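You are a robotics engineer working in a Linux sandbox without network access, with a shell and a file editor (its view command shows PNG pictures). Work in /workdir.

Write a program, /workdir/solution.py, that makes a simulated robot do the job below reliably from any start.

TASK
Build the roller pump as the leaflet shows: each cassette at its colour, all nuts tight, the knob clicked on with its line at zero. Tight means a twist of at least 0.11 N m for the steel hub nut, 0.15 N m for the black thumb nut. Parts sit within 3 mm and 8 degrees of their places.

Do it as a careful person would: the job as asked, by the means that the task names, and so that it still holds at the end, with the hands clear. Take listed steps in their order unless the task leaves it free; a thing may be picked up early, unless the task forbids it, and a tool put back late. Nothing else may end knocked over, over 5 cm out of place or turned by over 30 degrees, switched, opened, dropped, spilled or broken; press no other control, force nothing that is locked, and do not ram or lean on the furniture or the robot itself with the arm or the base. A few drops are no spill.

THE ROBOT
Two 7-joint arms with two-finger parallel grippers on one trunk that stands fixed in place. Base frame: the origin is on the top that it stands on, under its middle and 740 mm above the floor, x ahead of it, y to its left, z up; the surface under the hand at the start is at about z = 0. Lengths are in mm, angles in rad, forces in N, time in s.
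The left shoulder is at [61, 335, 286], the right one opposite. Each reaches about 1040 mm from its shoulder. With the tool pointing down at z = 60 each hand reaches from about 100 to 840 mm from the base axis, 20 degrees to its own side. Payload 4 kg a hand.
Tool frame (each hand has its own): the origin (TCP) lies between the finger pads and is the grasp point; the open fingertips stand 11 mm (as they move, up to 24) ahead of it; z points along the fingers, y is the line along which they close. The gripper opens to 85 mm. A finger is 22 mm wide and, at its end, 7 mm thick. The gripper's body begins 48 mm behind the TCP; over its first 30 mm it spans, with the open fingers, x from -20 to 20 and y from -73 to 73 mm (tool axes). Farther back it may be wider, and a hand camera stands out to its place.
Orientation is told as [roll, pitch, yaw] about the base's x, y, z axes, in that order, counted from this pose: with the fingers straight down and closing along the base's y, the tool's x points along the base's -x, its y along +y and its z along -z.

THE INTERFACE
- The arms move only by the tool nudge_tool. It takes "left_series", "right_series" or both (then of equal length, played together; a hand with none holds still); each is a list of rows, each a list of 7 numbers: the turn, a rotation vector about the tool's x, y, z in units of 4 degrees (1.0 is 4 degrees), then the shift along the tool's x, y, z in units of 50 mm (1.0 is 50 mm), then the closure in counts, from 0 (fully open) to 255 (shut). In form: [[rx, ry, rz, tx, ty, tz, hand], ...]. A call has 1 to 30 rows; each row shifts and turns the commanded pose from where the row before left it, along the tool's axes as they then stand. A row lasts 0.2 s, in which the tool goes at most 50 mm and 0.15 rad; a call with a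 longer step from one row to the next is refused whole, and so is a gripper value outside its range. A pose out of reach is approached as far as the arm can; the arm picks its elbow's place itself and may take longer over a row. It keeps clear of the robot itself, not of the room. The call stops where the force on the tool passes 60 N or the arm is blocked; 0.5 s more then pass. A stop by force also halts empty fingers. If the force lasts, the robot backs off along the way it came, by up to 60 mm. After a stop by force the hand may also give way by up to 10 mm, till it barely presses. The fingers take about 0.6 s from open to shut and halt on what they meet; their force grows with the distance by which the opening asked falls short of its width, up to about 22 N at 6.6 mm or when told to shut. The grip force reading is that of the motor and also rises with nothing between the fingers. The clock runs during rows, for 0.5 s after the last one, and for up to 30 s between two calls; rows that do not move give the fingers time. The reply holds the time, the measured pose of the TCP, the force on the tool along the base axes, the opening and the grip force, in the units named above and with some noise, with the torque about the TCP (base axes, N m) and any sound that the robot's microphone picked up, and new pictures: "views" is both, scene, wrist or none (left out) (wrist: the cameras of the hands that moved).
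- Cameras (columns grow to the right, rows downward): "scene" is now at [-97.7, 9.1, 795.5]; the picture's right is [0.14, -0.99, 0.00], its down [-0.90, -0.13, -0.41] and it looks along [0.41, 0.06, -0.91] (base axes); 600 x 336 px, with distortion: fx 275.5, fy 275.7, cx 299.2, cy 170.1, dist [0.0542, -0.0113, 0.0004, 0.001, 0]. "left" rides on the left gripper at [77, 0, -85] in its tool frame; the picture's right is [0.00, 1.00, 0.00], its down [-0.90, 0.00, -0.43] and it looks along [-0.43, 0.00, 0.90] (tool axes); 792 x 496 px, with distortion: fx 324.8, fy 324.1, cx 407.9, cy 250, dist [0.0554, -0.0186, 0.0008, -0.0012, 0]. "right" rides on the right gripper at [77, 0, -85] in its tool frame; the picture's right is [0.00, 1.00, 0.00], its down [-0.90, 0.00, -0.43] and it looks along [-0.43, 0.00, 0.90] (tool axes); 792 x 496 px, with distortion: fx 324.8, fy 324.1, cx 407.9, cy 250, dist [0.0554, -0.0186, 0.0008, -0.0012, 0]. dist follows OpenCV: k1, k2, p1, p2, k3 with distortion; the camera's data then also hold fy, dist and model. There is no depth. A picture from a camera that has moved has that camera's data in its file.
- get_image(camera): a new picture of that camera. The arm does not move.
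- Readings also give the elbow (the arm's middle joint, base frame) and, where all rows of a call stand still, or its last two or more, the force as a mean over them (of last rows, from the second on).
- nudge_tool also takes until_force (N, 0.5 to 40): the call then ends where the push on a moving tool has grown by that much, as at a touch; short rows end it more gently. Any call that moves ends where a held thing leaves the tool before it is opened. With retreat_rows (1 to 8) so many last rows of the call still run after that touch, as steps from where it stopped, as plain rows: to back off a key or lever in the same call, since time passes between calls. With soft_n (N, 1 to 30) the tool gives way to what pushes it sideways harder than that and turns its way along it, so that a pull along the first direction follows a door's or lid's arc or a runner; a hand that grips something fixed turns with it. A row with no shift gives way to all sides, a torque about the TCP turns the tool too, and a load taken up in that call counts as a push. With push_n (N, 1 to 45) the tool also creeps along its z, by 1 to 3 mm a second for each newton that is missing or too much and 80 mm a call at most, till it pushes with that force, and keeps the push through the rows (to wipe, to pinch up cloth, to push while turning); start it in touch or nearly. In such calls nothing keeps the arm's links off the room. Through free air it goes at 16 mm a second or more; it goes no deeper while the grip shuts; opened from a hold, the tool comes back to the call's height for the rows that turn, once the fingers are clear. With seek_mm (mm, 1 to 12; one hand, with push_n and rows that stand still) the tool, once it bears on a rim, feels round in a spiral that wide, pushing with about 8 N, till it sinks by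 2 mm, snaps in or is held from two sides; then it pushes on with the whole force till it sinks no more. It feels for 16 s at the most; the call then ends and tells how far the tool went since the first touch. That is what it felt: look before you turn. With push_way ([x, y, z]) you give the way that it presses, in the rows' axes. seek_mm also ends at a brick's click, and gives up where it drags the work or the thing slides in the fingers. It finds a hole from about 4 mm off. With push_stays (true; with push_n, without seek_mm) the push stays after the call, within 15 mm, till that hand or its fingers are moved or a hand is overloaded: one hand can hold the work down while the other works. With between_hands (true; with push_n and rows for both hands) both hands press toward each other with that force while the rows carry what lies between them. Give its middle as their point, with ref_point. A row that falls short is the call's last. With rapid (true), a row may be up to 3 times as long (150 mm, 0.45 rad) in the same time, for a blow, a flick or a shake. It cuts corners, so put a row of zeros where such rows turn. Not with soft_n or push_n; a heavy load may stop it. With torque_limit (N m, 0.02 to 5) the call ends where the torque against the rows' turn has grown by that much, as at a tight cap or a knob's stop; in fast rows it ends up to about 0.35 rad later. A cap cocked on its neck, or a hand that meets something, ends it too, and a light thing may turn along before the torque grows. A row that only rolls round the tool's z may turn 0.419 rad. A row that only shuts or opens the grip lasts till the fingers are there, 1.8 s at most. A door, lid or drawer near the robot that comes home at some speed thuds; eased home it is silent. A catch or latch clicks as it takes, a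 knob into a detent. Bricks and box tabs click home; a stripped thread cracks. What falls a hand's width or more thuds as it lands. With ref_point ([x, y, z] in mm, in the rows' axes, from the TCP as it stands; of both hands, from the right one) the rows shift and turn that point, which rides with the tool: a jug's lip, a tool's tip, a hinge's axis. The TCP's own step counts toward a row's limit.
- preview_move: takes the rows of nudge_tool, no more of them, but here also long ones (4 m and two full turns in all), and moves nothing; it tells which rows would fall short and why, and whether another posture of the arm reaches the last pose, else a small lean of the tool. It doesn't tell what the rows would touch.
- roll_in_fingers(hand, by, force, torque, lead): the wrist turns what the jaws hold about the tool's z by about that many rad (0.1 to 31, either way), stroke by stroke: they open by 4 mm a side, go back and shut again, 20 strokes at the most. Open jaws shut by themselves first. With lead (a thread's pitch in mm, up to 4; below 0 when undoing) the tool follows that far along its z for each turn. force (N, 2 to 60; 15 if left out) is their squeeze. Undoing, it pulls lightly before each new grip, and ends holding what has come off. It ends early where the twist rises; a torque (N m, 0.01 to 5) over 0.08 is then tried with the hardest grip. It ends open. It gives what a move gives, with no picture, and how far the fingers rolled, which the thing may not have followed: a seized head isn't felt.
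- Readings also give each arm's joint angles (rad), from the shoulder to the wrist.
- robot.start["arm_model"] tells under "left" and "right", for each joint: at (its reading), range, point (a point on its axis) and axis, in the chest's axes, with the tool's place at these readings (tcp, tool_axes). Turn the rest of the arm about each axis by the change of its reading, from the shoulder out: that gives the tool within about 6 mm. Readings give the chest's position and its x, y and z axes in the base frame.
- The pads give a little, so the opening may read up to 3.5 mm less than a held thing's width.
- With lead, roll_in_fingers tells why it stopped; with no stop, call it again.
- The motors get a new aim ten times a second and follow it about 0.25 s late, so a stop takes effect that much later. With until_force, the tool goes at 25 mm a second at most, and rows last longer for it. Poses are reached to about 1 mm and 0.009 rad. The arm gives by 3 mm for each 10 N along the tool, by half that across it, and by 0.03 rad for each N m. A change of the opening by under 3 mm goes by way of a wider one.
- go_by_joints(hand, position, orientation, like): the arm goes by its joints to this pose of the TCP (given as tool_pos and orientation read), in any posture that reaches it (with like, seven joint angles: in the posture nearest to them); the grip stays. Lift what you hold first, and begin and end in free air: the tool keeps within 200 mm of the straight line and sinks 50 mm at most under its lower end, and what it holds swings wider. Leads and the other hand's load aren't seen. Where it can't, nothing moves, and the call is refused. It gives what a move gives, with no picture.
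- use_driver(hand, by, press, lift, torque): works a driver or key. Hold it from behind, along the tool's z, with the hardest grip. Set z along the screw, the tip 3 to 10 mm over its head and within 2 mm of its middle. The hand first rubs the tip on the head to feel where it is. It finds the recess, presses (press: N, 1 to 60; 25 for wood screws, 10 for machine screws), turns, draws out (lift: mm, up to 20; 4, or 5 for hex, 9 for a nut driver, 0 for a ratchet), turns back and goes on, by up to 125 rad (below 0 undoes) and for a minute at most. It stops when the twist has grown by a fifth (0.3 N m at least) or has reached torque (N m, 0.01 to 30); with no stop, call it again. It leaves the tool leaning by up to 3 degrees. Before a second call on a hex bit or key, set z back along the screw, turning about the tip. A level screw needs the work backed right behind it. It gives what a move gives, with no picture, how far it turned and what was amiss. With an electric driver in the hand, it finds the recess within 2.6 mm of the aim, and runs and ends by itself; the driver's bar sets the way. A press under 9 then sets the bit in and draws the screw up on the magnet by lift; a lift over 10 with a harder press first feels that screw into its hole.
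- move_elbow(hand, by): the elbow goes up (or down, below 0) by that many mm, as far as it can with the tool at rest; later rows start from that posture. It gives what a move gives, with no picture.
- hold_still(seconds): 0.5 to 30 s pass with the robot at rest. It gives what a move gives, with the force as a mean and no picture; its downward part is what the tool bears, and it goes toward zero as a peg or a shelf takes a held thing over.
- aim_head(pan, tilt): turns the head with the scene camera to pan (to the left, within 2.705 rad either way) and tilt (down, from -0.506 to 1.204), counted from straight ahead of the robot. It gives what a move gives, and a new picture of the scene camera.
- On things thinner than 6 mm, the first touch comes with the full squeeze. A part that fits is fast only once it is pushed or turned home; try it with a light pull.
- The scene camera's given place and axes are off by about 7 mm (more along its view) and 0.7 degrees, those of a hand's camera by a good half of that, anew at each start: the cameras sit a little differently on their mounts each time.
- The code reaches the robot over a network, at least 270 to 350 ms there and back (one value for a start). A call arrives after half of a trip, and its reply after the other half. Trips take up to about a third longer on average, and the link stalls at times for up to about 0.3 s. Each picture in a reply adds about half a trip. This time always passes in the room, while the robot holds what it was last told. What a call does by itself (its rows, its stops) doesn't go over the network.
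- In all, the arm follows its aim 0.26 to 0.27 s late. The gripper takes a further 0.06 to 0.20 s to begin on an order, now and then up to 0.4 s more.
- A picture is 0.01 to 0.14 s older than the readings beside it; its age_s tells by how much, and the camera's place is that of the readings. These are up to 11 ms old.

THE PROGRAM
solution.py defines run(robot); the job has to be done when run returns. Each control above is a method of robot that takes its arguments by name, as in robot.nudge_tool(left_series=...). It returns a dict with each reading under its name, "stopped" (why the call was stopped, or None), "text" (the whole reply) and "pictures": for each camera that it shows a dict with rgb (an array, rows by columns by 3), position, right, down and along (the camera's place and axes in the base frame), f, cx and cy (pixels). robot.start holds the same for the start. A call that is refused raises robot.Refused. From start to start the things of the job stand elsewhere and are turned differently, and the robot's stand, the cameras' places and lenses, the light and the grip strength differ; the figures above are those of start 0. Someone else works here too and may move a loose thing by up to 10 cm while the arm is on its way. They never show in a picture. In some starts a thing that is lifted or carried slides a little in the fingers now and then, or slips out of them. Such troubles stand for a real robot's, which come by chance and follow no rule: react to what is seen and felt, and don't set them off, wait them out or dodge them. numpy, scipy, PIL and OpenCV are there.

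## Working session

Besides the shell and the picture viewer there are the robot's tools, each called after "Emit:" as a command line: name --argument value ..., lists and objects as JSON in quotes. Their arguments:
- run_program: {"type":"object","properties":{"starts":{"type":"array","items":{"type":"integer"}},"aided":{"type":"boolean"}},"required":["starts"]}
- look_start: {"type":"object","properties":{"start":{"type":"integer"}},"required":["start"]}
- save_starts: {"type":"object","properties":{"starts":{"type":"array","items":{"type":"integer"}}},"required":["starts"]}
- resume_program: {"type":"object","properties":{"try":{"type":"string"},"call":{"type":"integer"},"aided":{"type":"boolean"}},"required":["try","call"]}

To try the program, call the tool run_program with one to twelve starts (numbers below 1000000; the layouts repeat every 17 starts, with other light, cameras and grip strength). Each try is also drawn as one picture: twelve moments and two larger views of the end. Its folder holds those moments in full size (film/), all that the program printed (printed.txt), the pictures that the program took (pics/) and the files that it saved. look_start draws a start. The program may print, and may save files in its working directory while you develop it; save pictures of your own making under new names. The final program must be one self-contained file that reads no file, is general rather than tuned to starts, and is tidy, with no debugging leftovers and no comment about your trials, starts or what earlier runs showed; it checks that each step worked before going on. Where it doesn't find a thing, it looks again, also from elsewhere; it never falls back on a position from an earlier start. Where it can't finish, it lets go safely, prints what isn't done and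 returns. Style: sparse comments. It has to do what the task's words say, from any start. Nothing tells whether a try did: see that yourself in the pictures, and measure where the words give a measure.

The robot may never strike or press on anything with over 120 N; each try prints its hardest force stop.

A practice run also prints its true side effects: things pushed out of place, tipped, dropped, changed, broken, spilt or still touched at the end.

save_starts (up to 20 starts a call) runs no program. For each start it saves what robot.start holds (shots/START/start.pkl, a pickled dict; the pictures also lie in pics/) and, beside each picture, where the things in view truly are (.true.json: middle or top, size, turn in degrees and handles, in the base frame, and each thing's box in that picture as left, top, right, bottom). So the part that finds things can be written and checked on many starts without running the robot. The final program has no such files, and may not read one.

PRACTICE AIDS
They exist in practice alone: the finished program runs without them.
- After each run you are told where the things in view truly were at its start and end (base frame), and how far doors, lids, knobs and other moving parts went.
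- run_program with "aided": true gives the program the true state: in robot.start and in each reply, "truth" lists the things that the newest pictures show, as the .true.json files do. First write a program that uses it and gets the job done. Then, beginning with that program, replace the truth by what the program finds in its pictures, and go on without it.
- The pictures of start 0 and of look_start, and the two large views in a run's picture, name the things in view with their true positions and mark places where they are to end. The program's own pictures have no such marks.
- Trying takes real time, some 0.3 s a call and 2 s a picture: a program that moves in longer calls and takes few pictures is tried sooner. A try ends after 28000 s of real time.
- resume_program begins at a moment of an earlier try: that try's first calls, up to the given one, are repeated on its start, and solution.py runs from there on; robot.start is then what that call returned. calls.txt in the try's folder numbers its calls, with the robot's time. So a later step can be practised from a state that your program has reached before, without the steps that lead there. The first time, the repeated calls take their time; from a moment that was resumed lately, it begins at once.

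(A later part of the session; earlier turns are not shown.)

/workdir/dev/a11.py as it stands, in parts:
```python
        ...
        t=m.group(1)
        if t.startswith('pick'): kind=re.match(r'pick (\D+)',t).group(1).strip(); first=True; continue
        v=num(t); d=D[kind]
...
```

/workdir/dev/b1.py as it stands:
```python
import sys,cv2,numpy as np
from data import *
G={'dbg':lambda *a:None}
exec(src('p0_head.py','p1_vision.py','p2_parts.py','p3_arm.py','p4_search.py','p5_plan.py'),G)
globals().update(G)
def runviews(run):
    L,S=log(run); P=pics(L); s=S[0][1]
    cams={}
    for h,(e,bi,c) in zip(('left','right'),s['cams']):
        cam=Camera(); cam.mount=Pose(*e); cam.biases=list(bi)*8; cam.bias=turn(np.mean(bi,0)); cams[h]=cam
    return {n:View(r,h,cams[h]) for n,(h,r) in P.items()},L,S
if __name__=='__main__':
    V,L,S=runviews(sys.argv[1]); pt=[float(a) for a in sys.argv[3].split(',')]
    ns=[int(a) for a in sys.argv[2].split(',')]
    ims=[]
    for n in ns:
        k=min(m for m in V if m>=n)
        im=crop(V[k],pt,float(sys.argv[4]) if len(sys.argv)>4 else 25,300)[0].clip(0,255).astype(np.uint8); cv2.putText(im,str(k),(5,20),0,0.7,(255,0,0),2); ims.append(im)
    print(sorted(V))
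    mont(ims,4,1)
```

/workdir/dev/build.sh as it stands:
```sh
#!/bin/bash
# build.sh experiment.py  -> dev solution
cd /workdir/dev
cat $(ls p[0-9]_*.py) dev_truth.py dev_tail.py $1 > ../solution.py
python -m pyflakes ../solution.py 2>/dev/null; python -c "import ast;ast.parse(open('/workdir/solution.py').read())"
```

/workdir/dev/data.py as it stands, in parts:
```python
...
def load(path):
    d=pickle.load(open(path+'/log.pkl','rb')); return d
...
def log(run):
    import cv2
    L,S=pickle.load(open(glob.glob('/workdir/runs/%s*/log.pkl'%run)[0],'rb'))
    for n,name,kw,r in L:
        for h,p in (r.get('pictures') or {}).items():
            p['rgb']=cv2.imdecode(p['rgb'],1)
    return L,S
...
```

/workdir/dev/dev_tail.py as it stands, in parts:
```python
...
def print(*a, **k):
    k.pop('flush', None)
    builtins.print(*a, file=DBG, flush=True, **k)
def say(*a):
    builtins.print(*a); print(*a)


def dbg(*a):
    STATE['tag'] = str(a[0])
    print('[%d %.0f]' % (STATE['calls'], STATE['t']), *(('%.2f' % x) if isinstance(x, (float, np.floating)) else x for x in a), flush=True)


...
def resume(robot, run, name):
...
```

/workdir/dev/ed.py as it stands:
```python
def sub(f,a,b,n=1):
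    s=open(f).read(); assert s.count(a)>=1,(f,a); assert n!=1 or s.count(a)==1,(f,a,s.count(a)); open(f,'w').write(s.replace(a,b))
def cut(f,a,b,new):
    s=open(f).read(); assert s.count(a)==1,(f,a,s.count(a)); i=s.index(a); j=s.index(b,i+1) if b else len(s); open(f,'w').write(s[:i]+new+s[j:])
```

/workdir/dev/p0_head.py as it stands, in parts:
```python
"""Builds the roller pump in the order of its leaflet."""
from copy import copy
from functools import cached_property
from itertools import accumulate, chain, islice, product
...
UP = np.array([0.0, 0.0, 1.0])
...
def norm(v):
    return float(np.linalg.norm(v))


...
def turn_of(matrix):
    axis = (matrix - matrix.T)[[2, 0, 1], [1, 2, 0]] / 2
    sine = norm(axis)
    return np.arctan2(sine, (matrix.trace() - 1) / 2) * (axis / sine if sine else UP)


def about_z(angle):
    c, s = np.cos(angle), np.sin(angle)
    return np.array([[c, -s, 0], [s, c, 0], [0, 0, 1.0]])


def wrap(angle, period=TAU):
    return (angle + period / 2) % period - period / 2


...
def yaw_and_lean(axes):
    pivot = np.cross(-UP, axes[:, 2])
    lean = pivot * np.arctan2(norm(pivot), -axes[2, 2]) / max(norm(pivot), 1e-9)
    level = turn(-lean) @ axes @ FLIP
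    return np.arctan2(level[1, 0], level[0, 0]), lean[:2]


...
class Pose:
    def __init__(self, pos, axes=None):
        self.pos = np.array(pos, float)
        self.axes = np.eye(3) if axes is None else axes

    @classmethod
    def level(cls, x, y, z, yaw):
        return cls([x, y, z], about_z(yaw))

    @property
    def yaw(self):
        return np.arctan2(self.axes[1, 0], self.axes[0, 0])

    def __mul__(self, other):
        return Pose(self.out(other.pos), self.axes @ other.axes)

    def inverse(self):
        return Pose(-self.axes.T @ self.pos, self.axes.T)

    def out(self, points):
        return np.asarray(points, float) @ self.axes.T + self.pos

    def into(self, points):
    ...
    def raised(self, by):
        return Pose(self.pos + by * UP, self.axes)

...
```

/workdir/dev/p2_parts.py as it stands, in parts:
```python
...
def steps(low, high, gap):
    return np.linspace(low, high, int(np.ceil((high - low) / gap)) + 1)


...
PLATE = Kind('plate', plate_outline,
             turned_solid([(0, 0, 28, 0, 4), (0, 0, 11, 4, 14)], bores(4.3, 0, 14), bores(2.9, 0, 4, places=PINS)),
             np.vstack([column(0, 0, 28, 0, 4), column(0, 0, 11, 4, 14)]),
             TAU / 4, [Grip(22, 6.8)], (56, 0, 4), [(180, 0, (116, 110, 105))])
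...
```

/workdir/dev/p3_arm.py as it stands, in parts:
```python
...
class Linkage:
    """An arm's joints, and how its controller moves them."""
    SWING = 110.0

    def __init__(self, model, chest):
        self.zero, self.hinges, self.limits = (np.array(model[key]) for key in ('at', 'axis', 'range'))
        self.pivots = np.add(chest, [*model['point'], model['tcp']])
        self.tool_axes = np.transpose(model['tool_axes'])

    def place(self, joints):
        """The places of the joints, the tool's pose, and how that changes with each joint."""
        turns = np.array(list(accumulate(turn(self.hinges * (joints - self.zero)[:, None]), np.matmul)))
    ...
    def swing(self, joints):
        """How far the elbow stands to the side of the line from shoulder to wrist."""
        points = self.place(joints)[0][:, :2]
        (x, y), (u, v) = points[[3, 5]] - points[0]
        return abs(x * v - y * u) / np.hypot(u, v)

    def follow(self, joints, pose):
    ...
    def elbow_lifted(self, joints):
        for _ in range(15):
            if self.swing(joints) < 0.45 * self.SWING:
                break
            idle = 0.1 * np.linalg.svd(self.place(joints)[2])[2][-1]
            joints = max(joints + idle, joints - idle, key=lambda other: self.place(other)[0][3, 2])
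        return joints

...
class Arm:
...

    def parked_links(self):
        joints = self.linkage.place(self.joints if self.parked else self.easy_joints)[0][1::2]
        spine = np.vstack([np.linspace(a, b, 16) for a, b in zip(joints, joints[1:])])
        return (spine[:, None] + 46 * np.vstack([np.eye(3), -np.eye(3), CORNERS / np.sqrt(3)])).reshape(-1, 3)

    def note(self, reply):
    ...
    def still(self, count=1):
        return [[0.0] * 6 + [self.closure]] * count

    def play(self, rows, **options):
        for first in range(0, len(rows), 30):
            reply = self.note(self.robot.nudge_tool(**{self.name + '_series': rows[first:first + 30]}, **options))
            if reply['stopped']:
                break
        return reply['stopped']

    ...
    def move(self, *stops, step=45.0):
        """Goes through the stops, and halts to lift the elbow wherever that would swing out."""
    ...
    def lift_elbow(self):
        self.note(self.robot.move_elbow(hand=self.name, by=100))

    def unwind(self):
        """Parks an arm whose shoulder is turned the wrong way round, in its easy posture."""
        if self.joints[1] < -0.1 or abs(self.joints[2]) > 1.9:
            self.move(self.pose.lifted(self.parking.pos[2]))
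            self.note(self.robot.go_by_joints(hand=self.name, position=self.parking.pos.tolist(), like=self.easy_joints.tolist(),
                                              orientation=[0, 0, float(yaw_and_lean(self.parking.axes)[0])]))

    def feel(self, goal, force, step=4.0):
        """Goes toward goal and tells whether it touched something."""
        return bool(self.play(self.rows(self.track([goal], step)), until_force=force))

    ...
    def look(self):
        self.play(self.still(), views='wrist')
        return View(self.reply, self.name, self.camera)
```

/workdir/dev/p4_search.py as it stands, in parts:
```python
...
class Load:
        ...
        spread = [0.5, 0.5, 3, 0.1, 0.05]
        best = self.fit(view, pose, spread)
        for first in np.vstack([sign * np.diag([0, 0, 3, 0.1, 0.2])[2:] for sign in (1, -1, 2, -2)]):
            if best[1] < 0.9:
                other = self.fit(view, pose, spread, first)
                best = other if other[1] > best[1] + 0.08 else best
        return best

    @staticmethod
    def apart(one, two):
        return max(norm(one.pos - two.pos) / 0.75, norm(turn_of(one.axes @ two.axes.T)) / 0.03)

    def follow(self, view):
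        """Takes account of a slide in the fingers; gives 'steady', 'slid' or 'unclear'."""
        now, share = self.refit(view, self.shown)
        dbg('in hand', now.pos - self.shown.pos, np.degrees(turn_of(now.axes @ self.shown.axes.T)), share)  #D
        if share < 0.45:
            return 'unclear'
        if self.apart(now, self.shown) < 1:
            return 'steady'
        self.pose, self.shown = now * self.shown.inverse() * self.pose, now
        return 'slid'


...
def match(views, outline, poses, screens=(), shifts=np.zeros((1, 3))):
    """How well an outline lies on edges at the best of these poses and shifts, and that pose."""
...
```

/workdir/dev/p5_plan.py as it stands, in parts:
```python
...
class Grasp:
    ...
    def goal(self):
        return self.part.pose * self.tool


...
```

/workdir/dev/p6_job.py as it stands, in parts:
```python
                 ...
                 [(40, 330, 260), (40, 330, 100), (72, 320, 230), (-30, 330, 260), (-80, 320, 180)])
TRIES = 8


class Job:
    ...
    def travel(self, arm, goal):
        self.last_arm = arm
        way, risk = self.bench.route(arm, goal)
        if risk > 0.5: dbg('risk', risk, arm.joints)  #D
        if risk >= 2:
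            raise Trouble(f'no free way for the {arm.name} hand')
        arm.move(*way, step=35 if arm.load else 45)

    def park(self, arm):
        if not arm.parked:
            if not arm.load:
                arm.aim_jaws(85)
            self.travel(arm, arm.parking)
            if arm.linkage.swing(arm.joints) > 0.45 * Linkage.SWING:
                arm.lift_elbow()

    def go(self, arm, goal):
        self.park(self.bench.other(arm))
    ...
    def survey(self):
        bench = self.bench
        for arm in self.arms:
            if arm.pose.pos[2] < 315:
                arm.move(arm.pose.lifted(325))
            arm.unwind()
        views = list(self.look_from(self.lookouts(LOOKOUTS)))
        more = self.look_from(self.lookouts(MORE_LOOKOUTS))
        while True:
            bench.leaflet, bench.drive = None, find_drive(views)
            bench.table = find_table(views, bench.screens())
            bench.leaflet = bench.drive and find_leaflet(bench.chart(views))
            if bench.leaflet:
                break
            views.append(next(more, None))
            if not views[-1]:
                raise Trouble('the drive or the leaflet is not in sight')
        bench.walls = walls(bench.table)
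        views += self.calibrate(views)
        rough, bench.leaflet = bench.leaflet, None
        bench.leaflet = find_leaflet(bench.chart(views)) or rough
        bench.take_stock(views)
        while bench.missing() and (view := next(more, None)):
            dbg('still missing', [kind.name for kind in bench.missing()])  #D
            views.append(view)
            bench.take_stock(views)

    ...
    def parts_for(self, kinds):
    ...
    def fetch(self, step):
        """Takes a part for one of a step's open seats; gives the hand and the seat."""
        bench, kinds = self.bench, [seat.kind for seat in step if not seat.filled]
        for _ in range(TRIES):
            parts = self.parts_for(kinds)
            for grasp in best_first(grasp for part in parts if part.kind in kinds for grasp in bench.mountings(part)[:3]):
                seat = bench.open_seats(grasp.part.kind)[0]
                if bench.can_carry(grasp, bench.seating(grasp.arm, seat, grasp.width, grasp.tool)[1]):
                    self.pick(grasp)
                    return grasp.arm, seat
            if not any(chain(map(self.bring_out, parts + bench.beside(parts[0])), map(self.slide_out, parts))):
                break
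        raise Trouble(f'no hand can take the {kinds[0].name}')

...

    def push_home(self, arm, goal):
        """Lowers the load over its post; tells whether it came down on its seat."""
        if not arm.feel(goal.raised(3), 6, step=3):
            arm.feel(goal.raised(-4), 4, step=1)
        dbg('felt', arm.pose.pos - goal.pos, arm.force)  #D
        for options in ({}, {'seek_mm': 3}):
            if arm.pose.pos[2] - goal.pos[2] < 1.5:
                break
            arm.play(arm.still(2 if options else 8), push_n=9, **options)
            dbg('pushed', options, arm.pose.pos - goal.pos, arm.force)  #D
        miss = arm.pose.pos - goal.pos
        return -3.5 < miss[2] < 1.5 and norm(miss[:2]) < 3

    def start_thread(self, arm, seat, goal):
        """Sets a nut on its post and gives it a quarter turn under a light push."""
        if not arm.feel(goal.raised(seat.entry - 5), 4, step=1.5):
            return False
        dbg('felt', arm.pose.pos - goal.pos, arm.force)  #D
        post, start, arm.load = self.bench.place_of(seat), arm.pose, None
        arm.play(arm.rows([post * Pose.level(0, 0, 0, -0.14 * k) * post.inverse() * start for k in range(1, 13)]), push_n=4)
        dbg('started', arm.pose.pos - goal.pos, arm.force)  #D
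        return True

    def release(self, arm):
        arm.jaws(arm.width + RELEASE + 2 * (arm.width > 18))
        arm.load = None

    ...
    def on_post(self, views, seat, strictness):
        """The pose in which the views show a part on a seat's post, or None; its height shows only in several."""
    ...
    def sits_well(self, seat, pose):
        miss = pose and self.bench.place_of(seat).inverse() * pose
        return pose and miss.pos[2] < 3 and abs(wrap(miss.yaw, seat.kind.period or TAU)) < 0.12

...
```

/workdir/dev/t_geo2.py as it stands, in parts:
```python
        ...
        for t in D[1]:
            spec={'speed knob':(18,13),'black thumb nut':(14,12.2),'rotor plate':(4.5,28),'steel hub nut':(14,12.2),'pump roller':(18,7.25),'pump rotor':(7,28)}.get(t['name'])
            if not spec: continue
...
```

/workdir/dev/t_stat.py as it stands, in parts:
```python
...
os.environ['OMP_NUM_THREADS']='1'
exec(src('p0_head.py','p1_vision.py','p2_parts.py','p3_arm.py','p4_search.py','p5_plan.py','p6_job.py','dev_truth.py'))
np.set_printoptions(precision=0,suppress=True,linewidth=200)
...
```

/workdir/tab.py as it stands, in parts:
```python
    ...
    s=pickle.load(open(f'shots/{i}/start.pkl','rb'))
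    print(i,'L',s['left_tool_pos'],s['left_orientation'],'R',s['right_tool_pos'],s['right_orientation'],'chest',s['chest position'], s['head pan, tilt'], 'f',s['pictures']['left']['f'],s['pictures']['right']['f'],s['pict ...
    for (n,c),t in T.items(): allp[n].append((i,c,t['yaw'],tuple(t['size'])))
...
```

```bash
cd /workdir; grep -n "pushed" runs/020_*/dbg.txt | cut -c1-150; grep -n "calibrated" runs/020_*/dbg.txt | awk '{print $1,$NF}' | xargs; grep -n "go_by" runs/020_*/dbg.txt | head; head -8 runs/020_start131/dbg.txt | cut -c1-200
```

```text
runs/020_start131/dbg.txt:18:[56 136] pushed {} [ 0.11 -0.13 27.42] [-2.18  2.7   5.56]
runs/020_start131/dbg.txt:20:[57 140] pushed {'seek_mm': 3} [-0.19  0.57  0.22] [-1.46  1.07  2.3 ]
runs/020_start137/dbg.txt:19:[57 138] pushed {} [-0.4   0.11  2.96] [-0.5  -3.23  0.44]
runs/020_start137/dbg.txt:21:[58 147] pushed {'seek_mm': 3} [ 0.2  -0.39  0.26] [-1.13 -1.77  6.99]
runs/020_start137/dbg.txt:96:[193 379] pushed {} [-0.14  0.18 -0.59] [-2.83  2.78  5.43]
runs/020_start137/dbg.txt:136:[254 656] pushed {} [ 0.33 -0.08 -0.1 ] [-3.14 -2.37  5.38]
runs/020_start138/dbg.txt:43:[95 196] pushed {} [-0.1  -1.03 -0.1 ] [-0.45  1.62  3.09]
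runs/020_start138/dbg.txt:220:[408 1230] pushed {} [-0.23 -0.08  0.05] [-1.36  3.17  5.71]
runs/020_start141/dbg.txt:94:[181 350] pushed {} [0.63 0.73 3.97] [-1.8  -1.86  8.23]
runs/020_start141/dbg.txt:96:[182 359] pushed {'seek_mm': 3} [1.63 2.23 2.17] [-1.08 -0.53  7.71]
runs/020_start142/dbg.txt:100:[209 392] pushed {} [-0.44 -0.27  4.61] [-0.89  2.32  8.05]
runs/020_start142/dbg.txt:102:[210 401] pushed {'seek_mm': 3} [0.16 0.53 4.41] [-0.4   1.17  7.55]
runs/020_start143/dbg.txt:152:[269 681] pushed {} [-0.19  0.43 -0.23] [-0.22 -0.75  2.84]
runs/020_start144/dbg.txt:145:[262 664] pushed {} [ 0.42  0.5  18.56] [-0.19  3.87  0.05]
runs/020_start144/dbg.txt:147:[263 669] pushed {'seek_mm': 3} [ 0.02 -0.1   0.36] [-0.43  3.    2.29]
runs/020_start144/dbg.txt:212:[355 1154] pushed {} [-0.33 -0.19 -0.11] [-0.99  1.66  5.05]
runs/020_start145/dbg.txt:151:[261 661] pushed {} [ 0.26 -0.5  48.16] [-1.63 -0.64  7.43]
runs/020_start145/dbg.txt:153:[262 668] pushed {'seek_mm': 3} [ 0.26 -0.1   0.26] [-0.74  0.27  2.92]
runs/020_start147/dbg.txt:25:[70 148] pushed {} [ 0.71 -0.25 22.86] [-2.65  3.82  5.77]
runs/020_start147/dbg.txt:27:[71 157] pushed {'seek_mm': 3} [-0.49  0.75  0.36] [-1.2   1.92  5.33]
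runs/020_start147/dbg.txt:41:[90 189] pushed {} [-0.05 -1.29 -0.  ] [-0.5   0.6   3.28]
runs/020_start147/dbg.txt:82:[160 301] pushed {} [ 1.01  0.31 -0.4 ] [-0.58 -0.53  3.41]
runs/020_start147/dbg.txt:96:[183 339] pushed {} [ 0.35 -0.96  4.7 ] [-1.52  2.2   7.5 ]
runs/020_start147/dbg.txt:98:[184 350] pushed {'seek_mm': 3} [1.05 0.04 3.9 ] [ 0.13 -0.17  7.56]
runs/020_start147/dbg.txt:157:[287 678] pushed {} [ 1.51 -0.32 48.28] [-1.73 -1.41  7.75]
runs/020_start147/dbg.txt:159:[288 684] pushed {'seek_mm': 3} [ 0.61 -0.12  0.08] [-1.14 -0.01  2.66]
runs/020_start151/dbg.txt:160:[304 702] pushed {} [ 0.23  0.31 -1.35] [-0.82 -1.57  3.64]
runs/020_start509/dbg.txt:58:[121 256] pushed {} [0.86 0.09 0.11] [-2.07  0.59  1.92]
runs/020_start509/dbg.txt:85:[166 337] pushed {} [ 1.04 -0.3   4.39] [-3.7   3.15  8.15]
runs/020_start509/dbg.txt:87:[167 354] pushed {'seek_mm': 3} [0.04 0.2  4.39] [-1.02 -0.1   7.25]
runs/020_start509/dbg.txt:145:[257 672] pushed {} [ 1.92 -0.68 48.11] [-1.02  0.92  7.53]
runs/020_start509/dbg.txt:147:[258 679] pushed {'seek_mm': 3} [-0.18 -0.28  0.11] [-0.39 -0.02  3.3 ]
runs/020_start131/dbg.txt:4:[35 0.98 runs/020_start131/dbg.txt:5:[35 0.99 runs/020_start137/dbg.txt:5:[36 0.99 runs/020_start137/dbg.txt:6:[36 0.99 runs/020_start138/dbg.txt:4:[33 1.00 runs/020_start138/dbg.txt:5:[33 0.98 runs/020_start141/dbg.txt:4:[33 0.98 runs/020_start141/dbg.txt:5:[33 0.99 runs/020_start142/dbg.txt:4:[33 0.97 runs/020_start142/dbg.txt:5:[33 0.98 runs/020_start143/dbg.txt:5:[35 0.96 runs/020_start143/dbg.txt:6:[35 0.98 runs/020_start144/dbg.txt:3:[32 0.98 runs/020_start144/dbg.txt:4:[32 0.99 runs/020_start145/dbg.txt:4:[36 0.98 runs/020_start145/dbg.txt:5:[36 0.99 runs/020_start146/dbg.txt:3:[33 0.99 runs/020_start146/dbg.txt:4:[33 0.99 runs/020_start147/dbg.txt:3:[33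 0.98 runs/020_start147/dbg.txt:4:[33 0.99 runs/020_start151/dbg.txt:4:[32 0.96 runs/020_start151/dbg.txt:5:[32 0.98 runs/020_start509/dbg.txt:4:[34 0.99 runs/020_start509/dbg.txt:5:[34 0.99
   <1 move_elbow> left hand out of reach, approached as far as the arm can: row 1
[20 58] leaflet score 0.87
   <26 move_elbow> right hand out of reach, approached as far as the arm can: row 1
[35 95] calibrated [-1.35 -2.09 -0.    4.34  0.59 -0.38  0.   -0.01 -0.    2.06  0.14  0.26 -0.01  0.    0.  ] 0.98
[35 95] calibrated [-1.35 -2.09  0.    4.37  0.42 -0.48  0.   -0.   -0.01  2.37 -0.42  0.52 -0.01  0.01 -0.  ] 0.99
[35 95] leaflet score 0.86
[35 95] CHECKPOINT surveyed
[35 95] pick rotor 0 [526.49 220.46  -0.  ] left 13.85 56 [-0. -0.] 185.47
```

```bash
cd /workdir/dev; export OMP_NUM_THREADS=1 OPENBLAS_NUM_THREADS=1; cat > b7.py <<'E'
from b1 import *
np.set_printoptions(precision=2,suppress=True,linewidth=200)
import re
for f in sorted(glob.glob('/workdir/runs/0[12][48 0]_start*/log.pkl')):
    if '/010' in f: continue
    L,S=pickle.load(open(f,'rb'))
    out=[]
    for h in('left','right'):
        Q=np.array([r[h+'_joint angles'] for n,name,kw,r in L if n>20 and h+'_joint angles' in r])
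        out.append((np.abs(Q[:,[0,2,4,6]]).max(0),Q[:,1].min().round(2)))
    if max(o[0][:2].max() for o in out)>1.6: print(f.split('/')[-2],*out)
L,S=pickle.load(open('/workdir/runs/020_start142/log.pkl','rb'))
for n,name,kw,r in L:
    if 345<n<424 and (name!='nudge_tool' or len(kw.get('right_series',[]))>3): print(n,name,len(kw.get('right_series',[])),r['right_tool_pos'],r['right_joint angles'],r['right_elbow'])
E
python b7.py
```

```text
018_start130 (array([2.02, 0.79, 0.74, 2.19]), np.float64(0.22)) (array([1.2 , 0.7 , 0.63, 1.58]), np.float64(0.18))
018_start131 (array([3.06, 2.62, 0.93, 2.77]), np.float64(-0.92)) (array([1.51, 1.09, 0.62, 2.61]), np.float64(0.03))
018_start140 (array([1.78, 0.88, 1.03, 2.65]), np.float64(0.23)) (array([2.97, 2.92, 0.76, 2.34]), np.float64(-0.74))
020_start141 (array([1.  , 0.8 , 0.57, 2.49]), np.float64(0.21)) (array([1.64, 1.44, 0.94, 3.06]), np.float64(0.22))
020_start142 (array([1.31, 0.72, 0.55, 1.73]), np.float64(0.31)) (array([3.08, 2.79, 1.04, 2.05]), np.float64(-0.57))
020_start145 (array([1.27, 0.73, 0.6 , 1.71]), np.float64(0.02)) (array([1.61, 1.26, 0.65, 2.26]), np.float64(0.08))
020_start147 (array([1.62, 0.75, 0.66, 2.15]), np.float64(0.2)) (array([1.23, 0.76, 0.48, 2.07]), np.float64(0.19))
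351 nudge_tool 7 [289.4, -150.7, 119.2] [0.176, 0.344, -0.593, 2.258, 0.325, 0.618, 0.559] [199.0, -311.4, 679.9]
352 nudge_tool 7 [289.9, -150.1, 115.9] [0.188, 0.354, -0.583, 2.258, 0.335, 0.611, 0.546] [199.5, -310.1, 683.2]
356 nudge_tool 16 [294.8, -453.0, 131.7] [-0.513, 0.201, -0.026, 2.328, 0.003, 0.611, -0.038] [131.9, -373.6, 698.2]
360 nudge_tool 5 [294.0, -454.5, 26.4] [-0.489, 0.541, 0.002, 2.445, 0.014, 0.155, -0.051] [252.0, -436.5, 646.7]
365 nudge_tool 5 [294.1, -452.2, 133.4] [-0.517, 0.194, -0.028, 2.327, 0.0, 0.62, -0.03] [128.4, -378.1, 700.3]
366 nudge_tool 16 [289.1, -96.8, 162.9] [0.253, 0.321, -0.663, 2.087, 0.265, 0.815, -0.031] [187.0, -302.5, 689.2]
375 nudge_tool 5 [290.0, -96.6, 134.8] [0.291, 0.38, -0.625, 2.128, 0.323, 0.724, -0.079] [208.8, -291.2, 679.6]
376 nudge_tool 12 [289.6, -95.7, 134.6] [0.66, 0.314, -0.166, 2.145, 0.084, 0.682, -1.511] [164.7, -256.1, 685.4]
381 roll_in_fingers 0 [289.7, -95.8, 133.7] [1.456, 0.387, 0.867, 2.175, -0.447, 0.752, -0.855] [87.1, -169.6, 672.8]
382 roll_in_fingers 0 [289.8, -96.4, 132.1] [1.36, 0.356, 0.747, 2.187, -0.403, 0.71, -0.841] [98.4, -185.1, 677.9]
383 roll_in_fingers 0 [290.1, -96.5, 131.8] [1.485, 0.403, 0.927, 2.187, -0.504, 0.754, -0.85] [80.3, -158.6, 669.8]
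386 nudge_tool 5 [263.8, -304.2, 174.9] [1.484, -0.246, 1.216, 2.426, 0.29, 0.817, -1.073] [59.9, -427.7, 695.6]
387 move_elbow 0 [263.9, -303.3, 175.1] [1.319, -0.166, 1.108, 2.423, 0.19, 0.798, -0.946] [54.2, -395.2, 704.0]
389 move_elbow 0 [248.9, -428.1, 149.8] [1.244, -0.202, 1.63, 2.457, 0.307, 0.696, -0.613] [46.7, -408.2, 698.8]
391 move_elbow 0 [245.0, -469.6, 142.7] [1.396, -0.204, 1.972, 2.423, 0.312, 0.663, -0.452] [60.6, -411.8, 699.5]
396 nudge_tool 5 [239.3, -509.2, 27.1] [1.995, -0.564, 2.791, 2.496, 1.042, 0.211, -0.97] [169.9, -524.5, 642.2]
400 nudge_tool 5 [237.4, -511.9, 131.9] [1.384, -0.312, 2.065, 2.381, 0.454, 0.661, -0.447] [52.9, -453.1, 691.1]
401 nudge_tool 11 [292.3, -202.1, 164.0] [2.503, -0.295, 1.845, 2.299, 0.4, 0.803, -0.412] [162.5, -390.2, 690.4]
404 move_elbow 0 [290.4, -204.7, 147.7] [3.046, -0.175, 2.56, 2.32, 0.157, 0.689, -0.073] [130.0, -320.6, 700.1]
408 nudge_tool 6 [290.6, -203.9, 134.3] [2.948, -0.232, 2.431, 2.347, 0.25, 0.635, -0.183] [154.3, -330.9, 694.4]
409 nudge_tool 12 [290.3, -204.7, 134.0] [3.079, -0.204, 2.597, 2.353, 0.18, 0.616, -1.777] [144.4, -315.9, 698.2]
414 roll_in_fingers 0 [290.5, -204.7, 133.8] [2.67, -0.335, 2.056, 2.354, 0.457, 0.681, -2.054] [182.6, -377.6, 684.5]
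415 roll_in_fingers 0 [290.2, -204.3, 131.2] [2.672, -0.33, 2.066, 2.37, 0.459, 0.649, -1.99] [184.4, -374.2, 688.3]
416 roll_in_fingers 0 [289.9, -204.4, 129.2] [2.541, -0.553, 1.754, 2.363, 0.745, 0.815, -1.347] [244.9, -440.7, 646.2]
417 move_elbow 0 [290.1, -204.4, 129.4] [2.841, -0.271, 2.32, 2.358, 0.297, 0.621, -0.777] [168.7, -348.2, 689.8]
420 nudge_tool 8 [528.8, -329.2, 399.0] [2.621, -0.466, 2.288, 1.108, 0.342, 1.709, 0.293] [226.6, -405.3, 663.9]
421 move_elbow 0 [528.8, -329.1, 398.7] [2.724, -0.424, 2.501, 1.107, 0.246, 1.688, 0.372] [220.1, -382.6, 672.1]
```

```bash
cd /workdir/dev; export OMP_NUM_THREADS=1 OPENBLAS_NUM_THREADS=1; cat > b8.py <<'E'
from b1 import *
np.set_printoptions(precision=2,suppress=True,linewidth=200)
import re
for f in sorted(glob.glob('/workdir/runs/0[12][48 0]_start*/log.pkl')):
    if '/010' in f: continue
    L,S=pickle.load(open(f,'rb')); kind=None; rot=None
    T={n:{t['name']:t for t in r['truth']} for n,name,kw,r in L if r.get('truth') and r.get('pictures')}
    for l in open(f.replace('log.pkl','dbg.txt')):
        m=re.match(r'\[(\d+) \d+\] (.*)',l)
        if not m: continue
        n,t=int(m.group(1)),m.group(2)
        if t.startswith('pick'): kind=re.match(r'pick (\D+)',t).group(1).strip()
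        if t.startswith('rotor'): rot=t.split(']')[1].split()
        if kind=='plate' and t.startswith('felt'):
            k=max(j for j in T if j<=n); k2=max(j for j in T if j<=n and 'pump rotor' in T[j])
            p,r=T[k].get('rotor plate'),T[k2]['pump rotor']
            print(f.split('/')[-2],t.split(']')[0]+']','rotor est',rot,'true',wrap(r['yaw'],90),'plate',p and round(wrap(p['yaw'],90),1), p and np.subtract(p['centre'],r['centre'])[:2])
E
python b8.py
```

```text
014_start117 felt [-0.03  0.29 -0.23] rotor est ['-1.78', '0.47'] true -2.0 plate -2.0 [0. 0.]
014_start118 felt [-0.03  0.07 -0.73] rotor est ['0.55', '0.49'] true 1.0 plate 0.0 [1. 0.]
014_start119 felt [0.35 0.07 0.31] rotor est ['-0.55', '0.35'] true 0.0 plate -2.0 [ 0. -1.]
014_start120 felt [ 0.07 -1.31  8.71] rotor est ['-1.64', '0.45'] true -2.0 plate -3.0 [0. 0.]
014_start123 felt [ 0.33  0.04 -0.04] rotor est ['1.30', '0.44'] true 0.0 plate 1.0 [1. 0.]
014_start124 felt [-0.02  0.06  0.19] rotor est ['-2.77', '0.45'] true -3.0 plate -3.0 [0. 0.]
014_start125 felt [1.19 0.27 3.2 ] rotor est ['3.67', '0.48'] true 5.0 plate 2.0 [ 0. -1.]
014_start128 felt [-0.29  0.74 -0.12] rotor est ['-1.72', '0.45'] true -1.0 plate -2.0 [0. 0.]
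018_start129 felt [ 0.08 -0.44  8.23] rotor est ['5.51', '0.37'] true 4.0 plate 5.0 [ 0. -1.]
018_start130 felt [ 0.16 -0.06 -0.19] rotor est ['1.68', '0.43'] true 1.0 plate 1.0 [1. 0.]
018_start131 felt [-0.32  0.26  0.11] rotor est ['1.80', '0.48'] true 2.0 plate 3.0 [0. 0.]
018_start132 felt [-0.28 -0.07 -0.22] rotor est ['1.20', '0.51'] true 0.0 plate 1.0 [0. 0.]
018_start133 felt [-0.02 -0.32  0.5 ] rotor est ['-2.67', '0.37'] true -4.0 plate -5.0 [1. 0.]
018_start134 felt [ 0.2 -0.4 -0.2] rotor est ['-0.49', '0.49'] true 0.0 plate -1.0 [0. 1.]
018_start135 felt [ 0.05 -0.04  4.6 ] rotor est ['-0.65', '0.41'] true 0.0 plate 7.0 [ 0. -1.]
018_start136 felt [-0.71  0.79  0.21] rotor est ['-2.34', '0.41'] true -2.0 plate -3.0 [0. 0.]
018_start137 felt [ 0.97 -1.26  8.39] rotor est ['0.87', '0.52'] true 1.0 plate -1.0 [1. 1.]
018_start138 felt [-0.11 -0.83  0.09] rotor est ['-0.04', '0.42'] true 1.0 plate 0.0 [0. 0.]
018_start139 felt [ 0.02 -0.18 -0.21] rotor est ['0.48', '0.49'] true 0.0 plate 1.0 [ 0. -1.]
018_start140 felt [-0.47  0.32  0.01] rotor est ['-3.93', '0.44'] true -3.0 plate -2.0 [0. 0.]
020_start131 felt [ 0.38  0.02 -0.2 ] rotor est ['1.35', '0.51'] true 1.0 plate 1.0 [0. 1.]
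020_start137 felt [0.56 0.18 8.01] rotor est ['-2.23', '0.44'] true -1.0 plate -1.0 [-1.  0.]
020_start138 felt [ 0.46  0.14 -0.01] rotor est ['0.91', '0.48'] true 1.0 plate 1.0 [0. 1.]
020_start141 felt [0.43 0.33 4.07] rotor est ['2.42', '0.53'] true 1.0 plate 2.0 [0. 1.]
020_start141 felt [ 0.22  0.02 -0.36] rotor est ['1.60', '0.41'] true 2.0 plate 2.0 [0. 0.]
020_start142 felt [-0.44 -0.17  4.61] rotor est ['-0.77', '0.44'] true -2.0 plate 10.0 [0. 0.]
020_start142 felt [-0.46  0.29 -0.21] rotor est ['-0.91', '0.46'] true -2.0 plate -1.0 [ 1. -1.]
020_start143 felt [-0.11 -0.56  0.2 ] rotor est ['0.83', '0.37'] true -1.0 plate 1.0 [0. 0.]
020_start144 felt [-0.23  0.37  0.21] rotor est ['-0.24', '0.44'] true 1.0 plate 1.0 [0. 0.]
020_start145 felt [ 0.17 -0.35  0.02] rotor est ['1.76', '0.44'] true 2.0 plate 1.0 [0. 0.]
020_start146 felt [-0.23 -0.25  0.21] rotor est ['1.28', '0.44'] true -1.0 plate 1.0 [0. 0.]
020_start147 felt [ 0.55 -0.86  5.3 ] rotor est ['0.90', '0.44'] true 1.0 plate 2.0 [0. 0.]
020_start147 felt [0.54 0.09 0.33] rotor est ['0.78', '0.45'] true 0.0 plate 0.0 [0. 0.]
020_start151 felt [ 0.06 -0.28 -0.28] rotor est ['1.29', '0.39'] true 0.0 plate 0.0 [ 0. -1.]
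020_start509 felt [ 1.04 -0.2   4.49] rotor est ['2.55', '0.49'] true 1.0 plate 4.0 [0. 0.]
020_start509 felt [ 0.34 -0.16 -0.09] rotor est ['2.00', '0.39'] true 0.0 plate 3.0 [0. 0.]
```

```bash
cd /workdir; p(){ echo "== $1"; grep -A26 "pick plate" runs/$1/dbg.txt | grep -v "move_elbow\|nudge_tool> stopped" | cut -c1-160; }; p 020_start142; p 018_start135; p 020_start509; p 020_start147
```

```text
== 020_start142
[193 364] pick plate 0 [190.69  -0.32  -0.  ] left 13.38 22 [ 0. -0.] 219.13
[195 368] sight [ 0.27  0.24 -0.  ] -0.06 0.80 0.67
[197 370] close [ 0.   -0.03 -0.  ] -0.14 0.80
[200 375] shut 20.50 [-0.5  -0.23 -0.69] [ 0.37 -0.03  0.91]
[200 375] held [-0.26  0.09 30.09] [-0.1  -0.02  0.05] [ 0.   -0.33  0.32] 0.75
[203 381] in hand [-0.2  -0.03  0.25] [-0.   -0.02  0.62] 0.75
[203 381] drive [0.03 0.07 0.  ] -0.06 0.79
[203 381] rotor [-0.45  0.06] -0.77 0.44
[206 385] in hand [-0.23 -0.02  0.28] [-0.   -0.02  0.18] 0.74
[208 389] felt [-0.44 -0.17  4.61] [-0.5  0.5  0.5]
[209 392] pushed {} [-0.44 -0.27  4.61] [-0.89  2.32  8.05]
   <210 nudge_tool> the left tool went since the first touch: [0.5, 1.0, -0.1] | stopped in row 2 (left hand): it sank and bears again, or is held from two side
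[210 401] pushed {'seek_mm': 3} [0.16 0.53 4.41] [-0.4   1.17  7.55]
[212 404] in hand [-0.45  0.01  0.15] [-0.01 -1.25  1.05] 0.70
[212 404] drive [-0.09  0.05  0.  ] -0.07 0.79
[212 404] rotor [-0.56 -0.13] -0.91 0.46
[219 412] in hand [-0.54 -0.    0.21] [  0.14  -1.27 -10.03] 0.79
[223 417] in hand [-0.05 -0.    0.07] [ 0.02 -0.04 -0.94] 0.77
[225 422] felt [-0.46  0.29 -0.21] [-0.3 -0.7  0.3]
[228 426] on post (array([-0.12, -0.7 , -0.  ]), np.float64(-3.3), np.float64(0.7))
[228 426] CHECKPOINT seat 5
[228 426] pick hub nut 0 [401.69 116.62  -0.  ] left 14.13 24 [-0. -0.] 178.01
[230 430] sight [0.12 0.12 0.  ] -0.00 0.54 0.89
[232 432] close [-0.36  0.14  0.  ] -0.00 0.81
[236 438] shut 23.90 [-0.03  0.04 -0.48] [ 0.1  -0.17  0.41]
== 018_start135
[149 309] pick plate 0 [ 137.15 -115.     -0.  ] left 12.86 22 [0. 0.] 188.79
[152 320] sight [ 0.37  0.16 -0.  ] -0.58 0.81 0.55
[154 323] close [-0.34  0.44 -0.  ] 1.45 0.76
[158 328] shut 20.40 [-0.1   0.11  0.61] [-0.08 -0.06  0.02]
[158 328] held [ 0.06  0.02 31.4 ] [-0.08 -0.    0.08] [ 0.   -0.15 -0.16] 0.73
[161 335] in hand [-0.32 -0.03  0.41] [-0.   -0.11  0.31] 0.71
[161 335] drive [ 0.51  0.46 -0.  ] 0.03 0.78
[161 335] rotor [-0.19  0.9 ] -0.65 0.41
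[164 339] in hand [-0.27 -0.02  0.35] [ 0.   -0.13 -0.66] 0.68
[166 343] felt [ 0.05 -0.04  4.6 ] [0.7 1.2 1.1]
[167 346] pushed {} [ 0.05 -0.44  4.5 ] [-1.51  2.77  7.83]
   <168 nudge_tool> the left tool went since the first touch: [-1.2, 1.5, -4.9]
[168 363] pushed {'seek_mm': 3} [-0.95  1.06 -0.4 ] [-2.    0.33  7.25]
[171 367] on post (array([-0.42,  0.35, -0.  ]), np.float64(4.9), np.float64(0.75))
[171 367] CHECKPOINT seat 5
[171 367] pick hub nut 0 [361.38 -66.53   0.  ] right 14.13 24 [0. 0.] 146.14
[174 376] sight [-0.26  0.03  0.  ] -0.00 0.79 0.84
[176 379] close [-0.03 -0.66  0.  ] -0.00 0.96
[180 384] shut 24.30 [-0.35  0.09 -0.48] [0.02 0.12 0.11]
[180 384] held [-0.28  0.08 26.39] [-0.03 -0.01 -0.05] [-0.   -0.24  0.  ] 0.95
[183 390] in hand [ 0.08 -0.06  0.12] [0.   0.47 0.  ] 0.92
[183 390] drive [-0.43 -0.17  0.  ] 0.06 1.00
[190 398] in hand [ 0.09 -0.06  0.18] [0.   0.58 0.  ] 0.88
[191 400] felt [-0.39  0.15  6.01] [-0.4 -0.4 -0.4]
[192 403] started [-0.09  0.45  5.71] [-2.8 -1.2  3.4]
== 020_start509
[148 300] pick plate 0 [ 137.23 -114.79    0.  ] left 12.86 22 [0. 0.] 187.78
[151 312] sight [-0.13  0.06 -0.  ] -1.32 0.80 0.58
[153 315] close [ 0.17  0.01 -0.  ] 0.15 0.82
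[157 320] shut 21.10 [-0.48  0.23  0.71] [-0.29 -0.18  0.65]
[157 320] held [-0.32  0.11 31.51] [-0.38 -0.02  0.49] [-0.   -0.29  0.15] 0.78
[160 326] in hand [-0.26  0.03  0.35] [ 0.01 -0.11 -1.28] 0.79
[160 326] drive [-0.08 -0.05 -0.  ] -0.00 0.76
[160 326] rotor [-0.28 -0.85] 2.55 0.49
[163 330] in hand [-0.29  0.03  0.36] [ 0.01 -0.08 -1.39] 0.80
[165 334] felt [ 1.04 -0.2   4.49] [-1.4 -1.1 -0.1]
[166 337] pushed {} [ 1.04 -0.3   4.39] [-3.7   3.15  8.15]
   <167 nudge_tool> the left tool went since the first touch: [-0.9, 0.8, -0.3]
[167 354] pushed {'seek_mm': 3} [0.04 0.2  4.39] [-1.02 -0.1   7.25]
[169 356] in hand [-0.98  0.1   0.04] [ 0.17 -2.26 -7.37] 0.75
[169 356] drive [ 0.2   0.11 -0.  ] -0.01 0.78
[169 356] rotor [-0.31 -0.29] 2.00 0.39
[172 360] in hand [-0.17  0.01  0.23] [ 0.02 -0.01 -0.56] 0.73
[174 365] felt [ 0.34 -0.16 -0.09] [-0.7  1.2  0.6]
[177 369] on post (array([ 0.41, -0.49, -0.  ]), np.float64(2.5), np.float64(0.74))
[177 369] CHECKPOINT seat 5
[177 369] pick hub nut 0 [361.21 -66.81   0.  ] right 14.13 24 [ 0. -0.] 146.16
[180 378] sight [-0.   0.1  0. ] -0.00 0.81 0.78
[182 380] close [ 0.22 -0.36  0.  ] -0.01 1.00
[186 386] shut 24.60 [-0.48 -0.36 -0.28] [0.01 0.39 0.  ]
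[186 386] held [-0.31 -0.03 26.59] [-0.06  0.03 -0.05] [-0.   -0.33  0.  ] 1.00
== 020_start147
[163 305] pick plate 0 [368.92 118.2   -0.  ] left 13.18 22 [-0.  0.] 89.84
[166 313] sight [ 0.04  0.16 -0.  ] 1.32 0.80 0.94
[168 316] close [ 0.03 -0.56  0.  ] -1.10 0.76
[172 321] shut 21.10 [ 0.67 -0.6   0.62] [ 0.21 -0.26  0.09]
[172 321] held [ 0.38  0.08 31.4 ] [-0.18  0.    0.17] [-0.   -0.42  0.07] 0.73
[175 328] in hand [-0.19  0.02  0.26] [ 0.01  0.18 -1.06] 0.78
[175 328] drive [-0.01 -0.08 -0.  ] 0.02 0.91
[175 328] rotor [0.32 0.39] 0.90 0.44
[181 334] in hand [-0.28  0.03  0.35] [ 0.01  0.15 -0.85] 0.79
[182 337] felt [ 0.55 -0.86  5.3 ] [-0.2 -0.2  0.3]
[183 339] pushed {} [ 0.35 -0.96  4.7 ] [-1.52  2.2   7.5 ]
   <184 nudge_tool> the left tool went since the first touch: [0.9, 1.0, -0.8] | stopped in row 2 (left hand): it sank and bears again, or is held from two side
[184 350] pushed {'seek_mm': 3} [1.05 0.04 3.9 ] [ 0.13 -0.17  7.56]
[186 354] in hand [-1.    0.03 -1.04] [-0.13 -1.03  6.41] 0.79
[186 354] drive [-0.1   0.04 -0.  ] 0.02 0.87
[186 354] rotor [0.23 0.21] 0.78 0.45
[190 358] in hand [-0.38 -0.03  0.42] [-0.01 -0.18  0.26] 0.82
[192 362] felt [0.54 0.09 0.33] [-0.5  0.   0.1]
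[195 366] on post (array([ 0.53,  0.46, -0.  ]), np.float64(1.3), np.float64(0.75))
[195 366] CHECKPOINT seat 5
[195 366] pick hub nut 0 [427.88 202.47  -0.  ] left 14.17 24 [-0.  0.] 100.88
[197 371] sight [ 0.04 -0.04  0.  ] -0.00 0.69 0.79
[199 374] close [-0.13 -0.52  0.  ] -0.00 1.00
[203 379] shut 24.80 [ 0.08 -0.28  0.22] [-0.15 -0.04  0.01]
[203 379] held [-0.43  0.06 27.09] [-0.03  0.01 -0.07] [-0.   -0.34  0.  ] 0.99
```

```bash
cd /workdir/dev; export OMP_NUM_THREADS=1 OPENBLAS_NUM_THREADS=1; mkdir -p old20; cp p[0-9]_*.py old20/; python - <<'E'
from ed import *
sub('p0_head.py',"from copy import copy\n","from contextlib import suppress\nfrom copy import copy\n")
f='p3_arm.py'
sub(f,"""    SWING = 110.0
""","""    SWING, SLIGHT_SWING = 110.0, 50.0
""")
sub(f,"if self.swing(joints) < 0.45 * self.SWING:","if self.swing(joints) < self.SLIGHT_SWING:")
sub(f,"""    def parked_links(self):""",'''    @property
    def wound(self):
        """Whether the shoulder is turned the wrong way round."""
        return self.joints[1] < -0.1 or abs(self.joints[2]) > 1.9

    def parked_links(self):''')
cut(f,"    def unwind(self):","    def feel(self, goal",'''    def unwind(self):
        yaw = float(yaw_and_lean(self.parking.axes)[0])
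        with suppress(self.robot.Refused):
            self.note(self.robot.go_by_joints(hand=self.name, position=self.parking.pos.tolist(),
                                              orientation=[0, 0, yaw], like=self.easy_joints.tolist()))

''')
f='p6_job.py'
sub(f,"""            if arm.linkage.swing(arm.joints) > 0.45 * Linkage.SWING:
                arm.lift_elbow()

""",'''            self.limber(arm)

    def limber(self, arm):
        """Takes an arm out of a wound or swung posture."""
        if arm.wound and not arm.load:
            self.travel(arm, arm.parking)
            if arm.wound:
                arm.unwind()
                dbg('unwound', arm.joints, arm.pose.pos)  #D
        if arm.linkage.swing(arm.joints) > Linkage.SLIGHT_SWING:
            arm.lift_elbow()

''')
sub(f,"""            arm.unwind()
        views = list""","""            self.limber(arm)
        views = list""")
sub(f,"""            parts = self.parts_for(kinds)
""","""            parts = self.parts_for(kinds)
            self.limber(self.last_arm)
""")
cut(f,"    def push_home(self","    def start_thread",'''    def push_home(self, arm, goal):
        """Lowers the load over its post; tells whether it came down on its seat."""
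        def height():
            return arm.pose.pos[2] - goal.pos[2]

        if not arm.feel(goal.raised(3), 6, step=3):
            arm.feel(goal.raised(-4), 4, step=1)
        dbg('felt', arm.pose.pos - goal.pos, arm.force)  #D
        if height() > 1.5:
            arm.play(arm.still(8), push_n=9)
            dbg('pushed {}', arm.pose.pos - goal.pos, arm.force)  #D
        for angle in TWISTS:
            if arm.load.kind is PLATE and 1.5 < height() < 6:
                arm.move(Pose(goal.pos + 8 * UP, about_z(angle) @ goal.axes))
                arm.play(arm.still(8), push_n=7)
                dbg('twisted', angle, arm.pose.pos - goal.pos, arm.force)  #D
        if height() > 1.5:
            arm.play(arm.still(2), push_n=9, seek_mm=3)
            dbg('pushed {seek}', arm.pose.pos - goal.pos, arm.force)  #D
        return -3.5 < height() < 1.5 and norm((arm.pose.pos - goal.pos)[:2]) < 3

''')
sub(f,"TRIES = 8\n","""# Turns at which to try a plate that bears on the pins.
TWISTS = np.outer(0.04 * np.arange(1, 6), [1, -1]).ravel()
TRIES = 8
""")
f='p4_search.py'
cut(f,"    @staticmethod\n    def apart","    def follow(self, view)",'''    def apart(self, one, two):
        """How far two poses differ, in units of what matters."""
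        return max(norm(one.pos - two.pos) / 0.75, norm(turn_of(one.axes @ two.axes.T)) / max(0.03, 0.4 / self.kind.radius))

''')
E
cat x8.py; cat > x9.py <<'E'


def experiment(robot):
    import glob, types
    job = resume(robot, RUN, 'seat 4')
    arm = min(job.arms, key=lambda a: a.pose.pos[2]); job.last_arm = arm
    arm.closure, arm.load = 255, types.SimpleNamespace(kind=PLATE)
    seat = job.bench.steps[2][0]
    ok = job.push_home(arm, arm.pose.raised(-(seat.entry + 3)))
    say(ok, open('dbg.txt').read()[-1500:])
    job.release(arm); arm.move(arm.pose.raised(90))
    v = [arm.look()]; p = job.on_post(v, seat, 0.6); say(job.sits_well(seat, p), p and np.degrees(p.yaw))
E
(echo "RUN='020_start142'"; cat x9.py) > /tmp/x.py; ./build.sh /tmp/x.py; sed -n 204,210p ../runs/020_start142/calls.txt | cut -c1-200
```

```text
def experiment(robot):
    job = resume(robot, '015_start16', 'mended 1')
    bench = job.bench
    bench.loose = [p for p in bench.loose if p.kind is not GUARD]
    job.last_arm = job.arms[1]
    job.inspect(Part(GUARD, Pose.level(428.37, -355.11, 0, np.radians(88.7))))
    for kind in (GUARD,):
        step = [s for s in bench.seats if s.kind is kind]
        arm, seat = job.persist(job.fetch, step)
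        say('fetched', kind.name, STATE['t'])
        job.set_down(arm)
    job.withdraw()
204 382.9 s nudge_tool
205 384.0 s nudge_tool
206 385.1 s nudge_tool
207 387.7 s nudge_tool
208 389.3 s nudge_tool
209 391.8 s nudge_tool
210 401.1 s nudge_tool
```

Emit:
resume_program --try "runs/020_start142" --call 206 --aided true

```text
start 142: the program ran to its end; ended at 434 s after 26 calls; force stops 0; side effects: none; picture: runs/021_start142/film.png
truly, at the start (base frame, mm): pump rotor middle [300.0, 285.0, 16.0], turned -77.0 degrees; pump roller middle [103.0, -128.0, 9.0], turned 139.0 degrees; pump roller middle [121.0, 128.0, 9.0], turned 72.0 degrees; pump roller middle [319.0, 60.0, 9.0], turned -11.0 degrees; pump roller middle [264.0, 73.0, 9.0], turned -42.0 degrees; rotor plate middle [191.0, 0.0, 7.0], turned -137.0 degrees; blue hose cassette middle [174.0, -332.0, 18.0], turned -120.0 degrees; orange hose cassette middle [-7.0, -449.0, 18.0], turned 27.0 degrees; pump guard middle [315.0, -323.0, 16.0], turned -71.0 degrees; steel hub nut middle [402.0, 117.0, 7.0], turned 15.0 degrees; black thumb nut middle [239.0, -511.0, 7.0], turned 41.0 degrees; black thumb nut middle [293.0, -453.0, 7.0], turned 0.0 degrees; speed knob middle [430.0, 212.0, 9.0], turned 178.0 degrees; leaflet middle [505.0, -212.0, 133.0], turned -92.0 degrees; pump drive middle [273.0, -150.0, 54.0], turned -90.0 degrees; guard rest middle [315.0, -323.0, 7.0], turned -71.0 degrees
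truly, at the end (base frame, mm): pump rotor middle [290.0, -150.0, 77.0], turned -92.0 degrees; pump roller middle [289.0, -171.0, 79.0], turned 137.0 degrees; pump roller middle [311.0, -151.0, 79.0], turned 1.0 degrees; rotor plate middle [291.0, -150.0, 96.0], turned -91.0 degrees; blue hose cassette middle [174.0, -332.0, 18.0], turned -120.0 degrees; orange hose cassette middle [-7.0, -449.0, 18.0], turned 27.0 degrees; pump guard middle [315.0, -323.0, 16.0], turned -71.0 degrees; steel hub nut middle [402.0, 117.0, 7.0], turned 15.0 degrees; black thumb nut middle [239.0, -511.0, 7.0], turned 41.0 degrees; black thumb nut middle [293.0, -453.0, 7.0], turned 0.0 degrees; speed knob middle [430.0, 212.0, 9.0], turned 178.0 degrees; pump drive middle [273.0, -150.0, 54.0], turned -90.0 degrees; leaflet middle [505.0, -212.0, 133.0], turned -92.0 degrees; guard rest middle [315.0, -323.0, 7.0], turned -71.0 degrees
True    <195 nudge_tool> stopped in row 4 (left hand): the force on the tool changed by as much as was asked; the commanded pose now lies on the row's line, as far along as the tool got
[195 389] felt [-0.7 -0.1  4.6] [0.7 0.2 1.6]
[196 392] pushed {} [-0.6 -0.3  4.5] [-1.01  2.21  7.94]
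[198 395] twisted 0.04 [ 0.3 -0.3  4.6] [-1.16  1.28  6.48]
[200 399] twisted -0.04 [ 0.3 -0.3  4.6] [-0.98  1.99  6.27]
[202 402] twisted 0.08 [0.3 0.3 4.7] [-1.45  0.47  6.14]
[204 406] twisted -0.08 [0.4 0.1 4.7] [-0.57  0.69  6.15]
[206 410] twisted 0.12 [-0.7 -0.4  4.6] [-0.28  2.1   5.96]
[208 414] twisted -0.12 [-0.3 -0.7  4.6] [-0.6   2.19  6.14]
[210 418] twisted 0.16 [0.4 0.3 4.6] [-1.84  1.28  6.52]
[212 422] twisted -0.16 [0.5 0.  4.6] [-1.62  2.13  6.03]
[214 426] twisted 0.20 [0.1 0.1 4.6] [-0.69  1.95  6.64]
[216 430] twisted -0.20 [ 0.4 -0.1  0. ] [-0.27  1.16  4.78]

True -1.12367135088074
```

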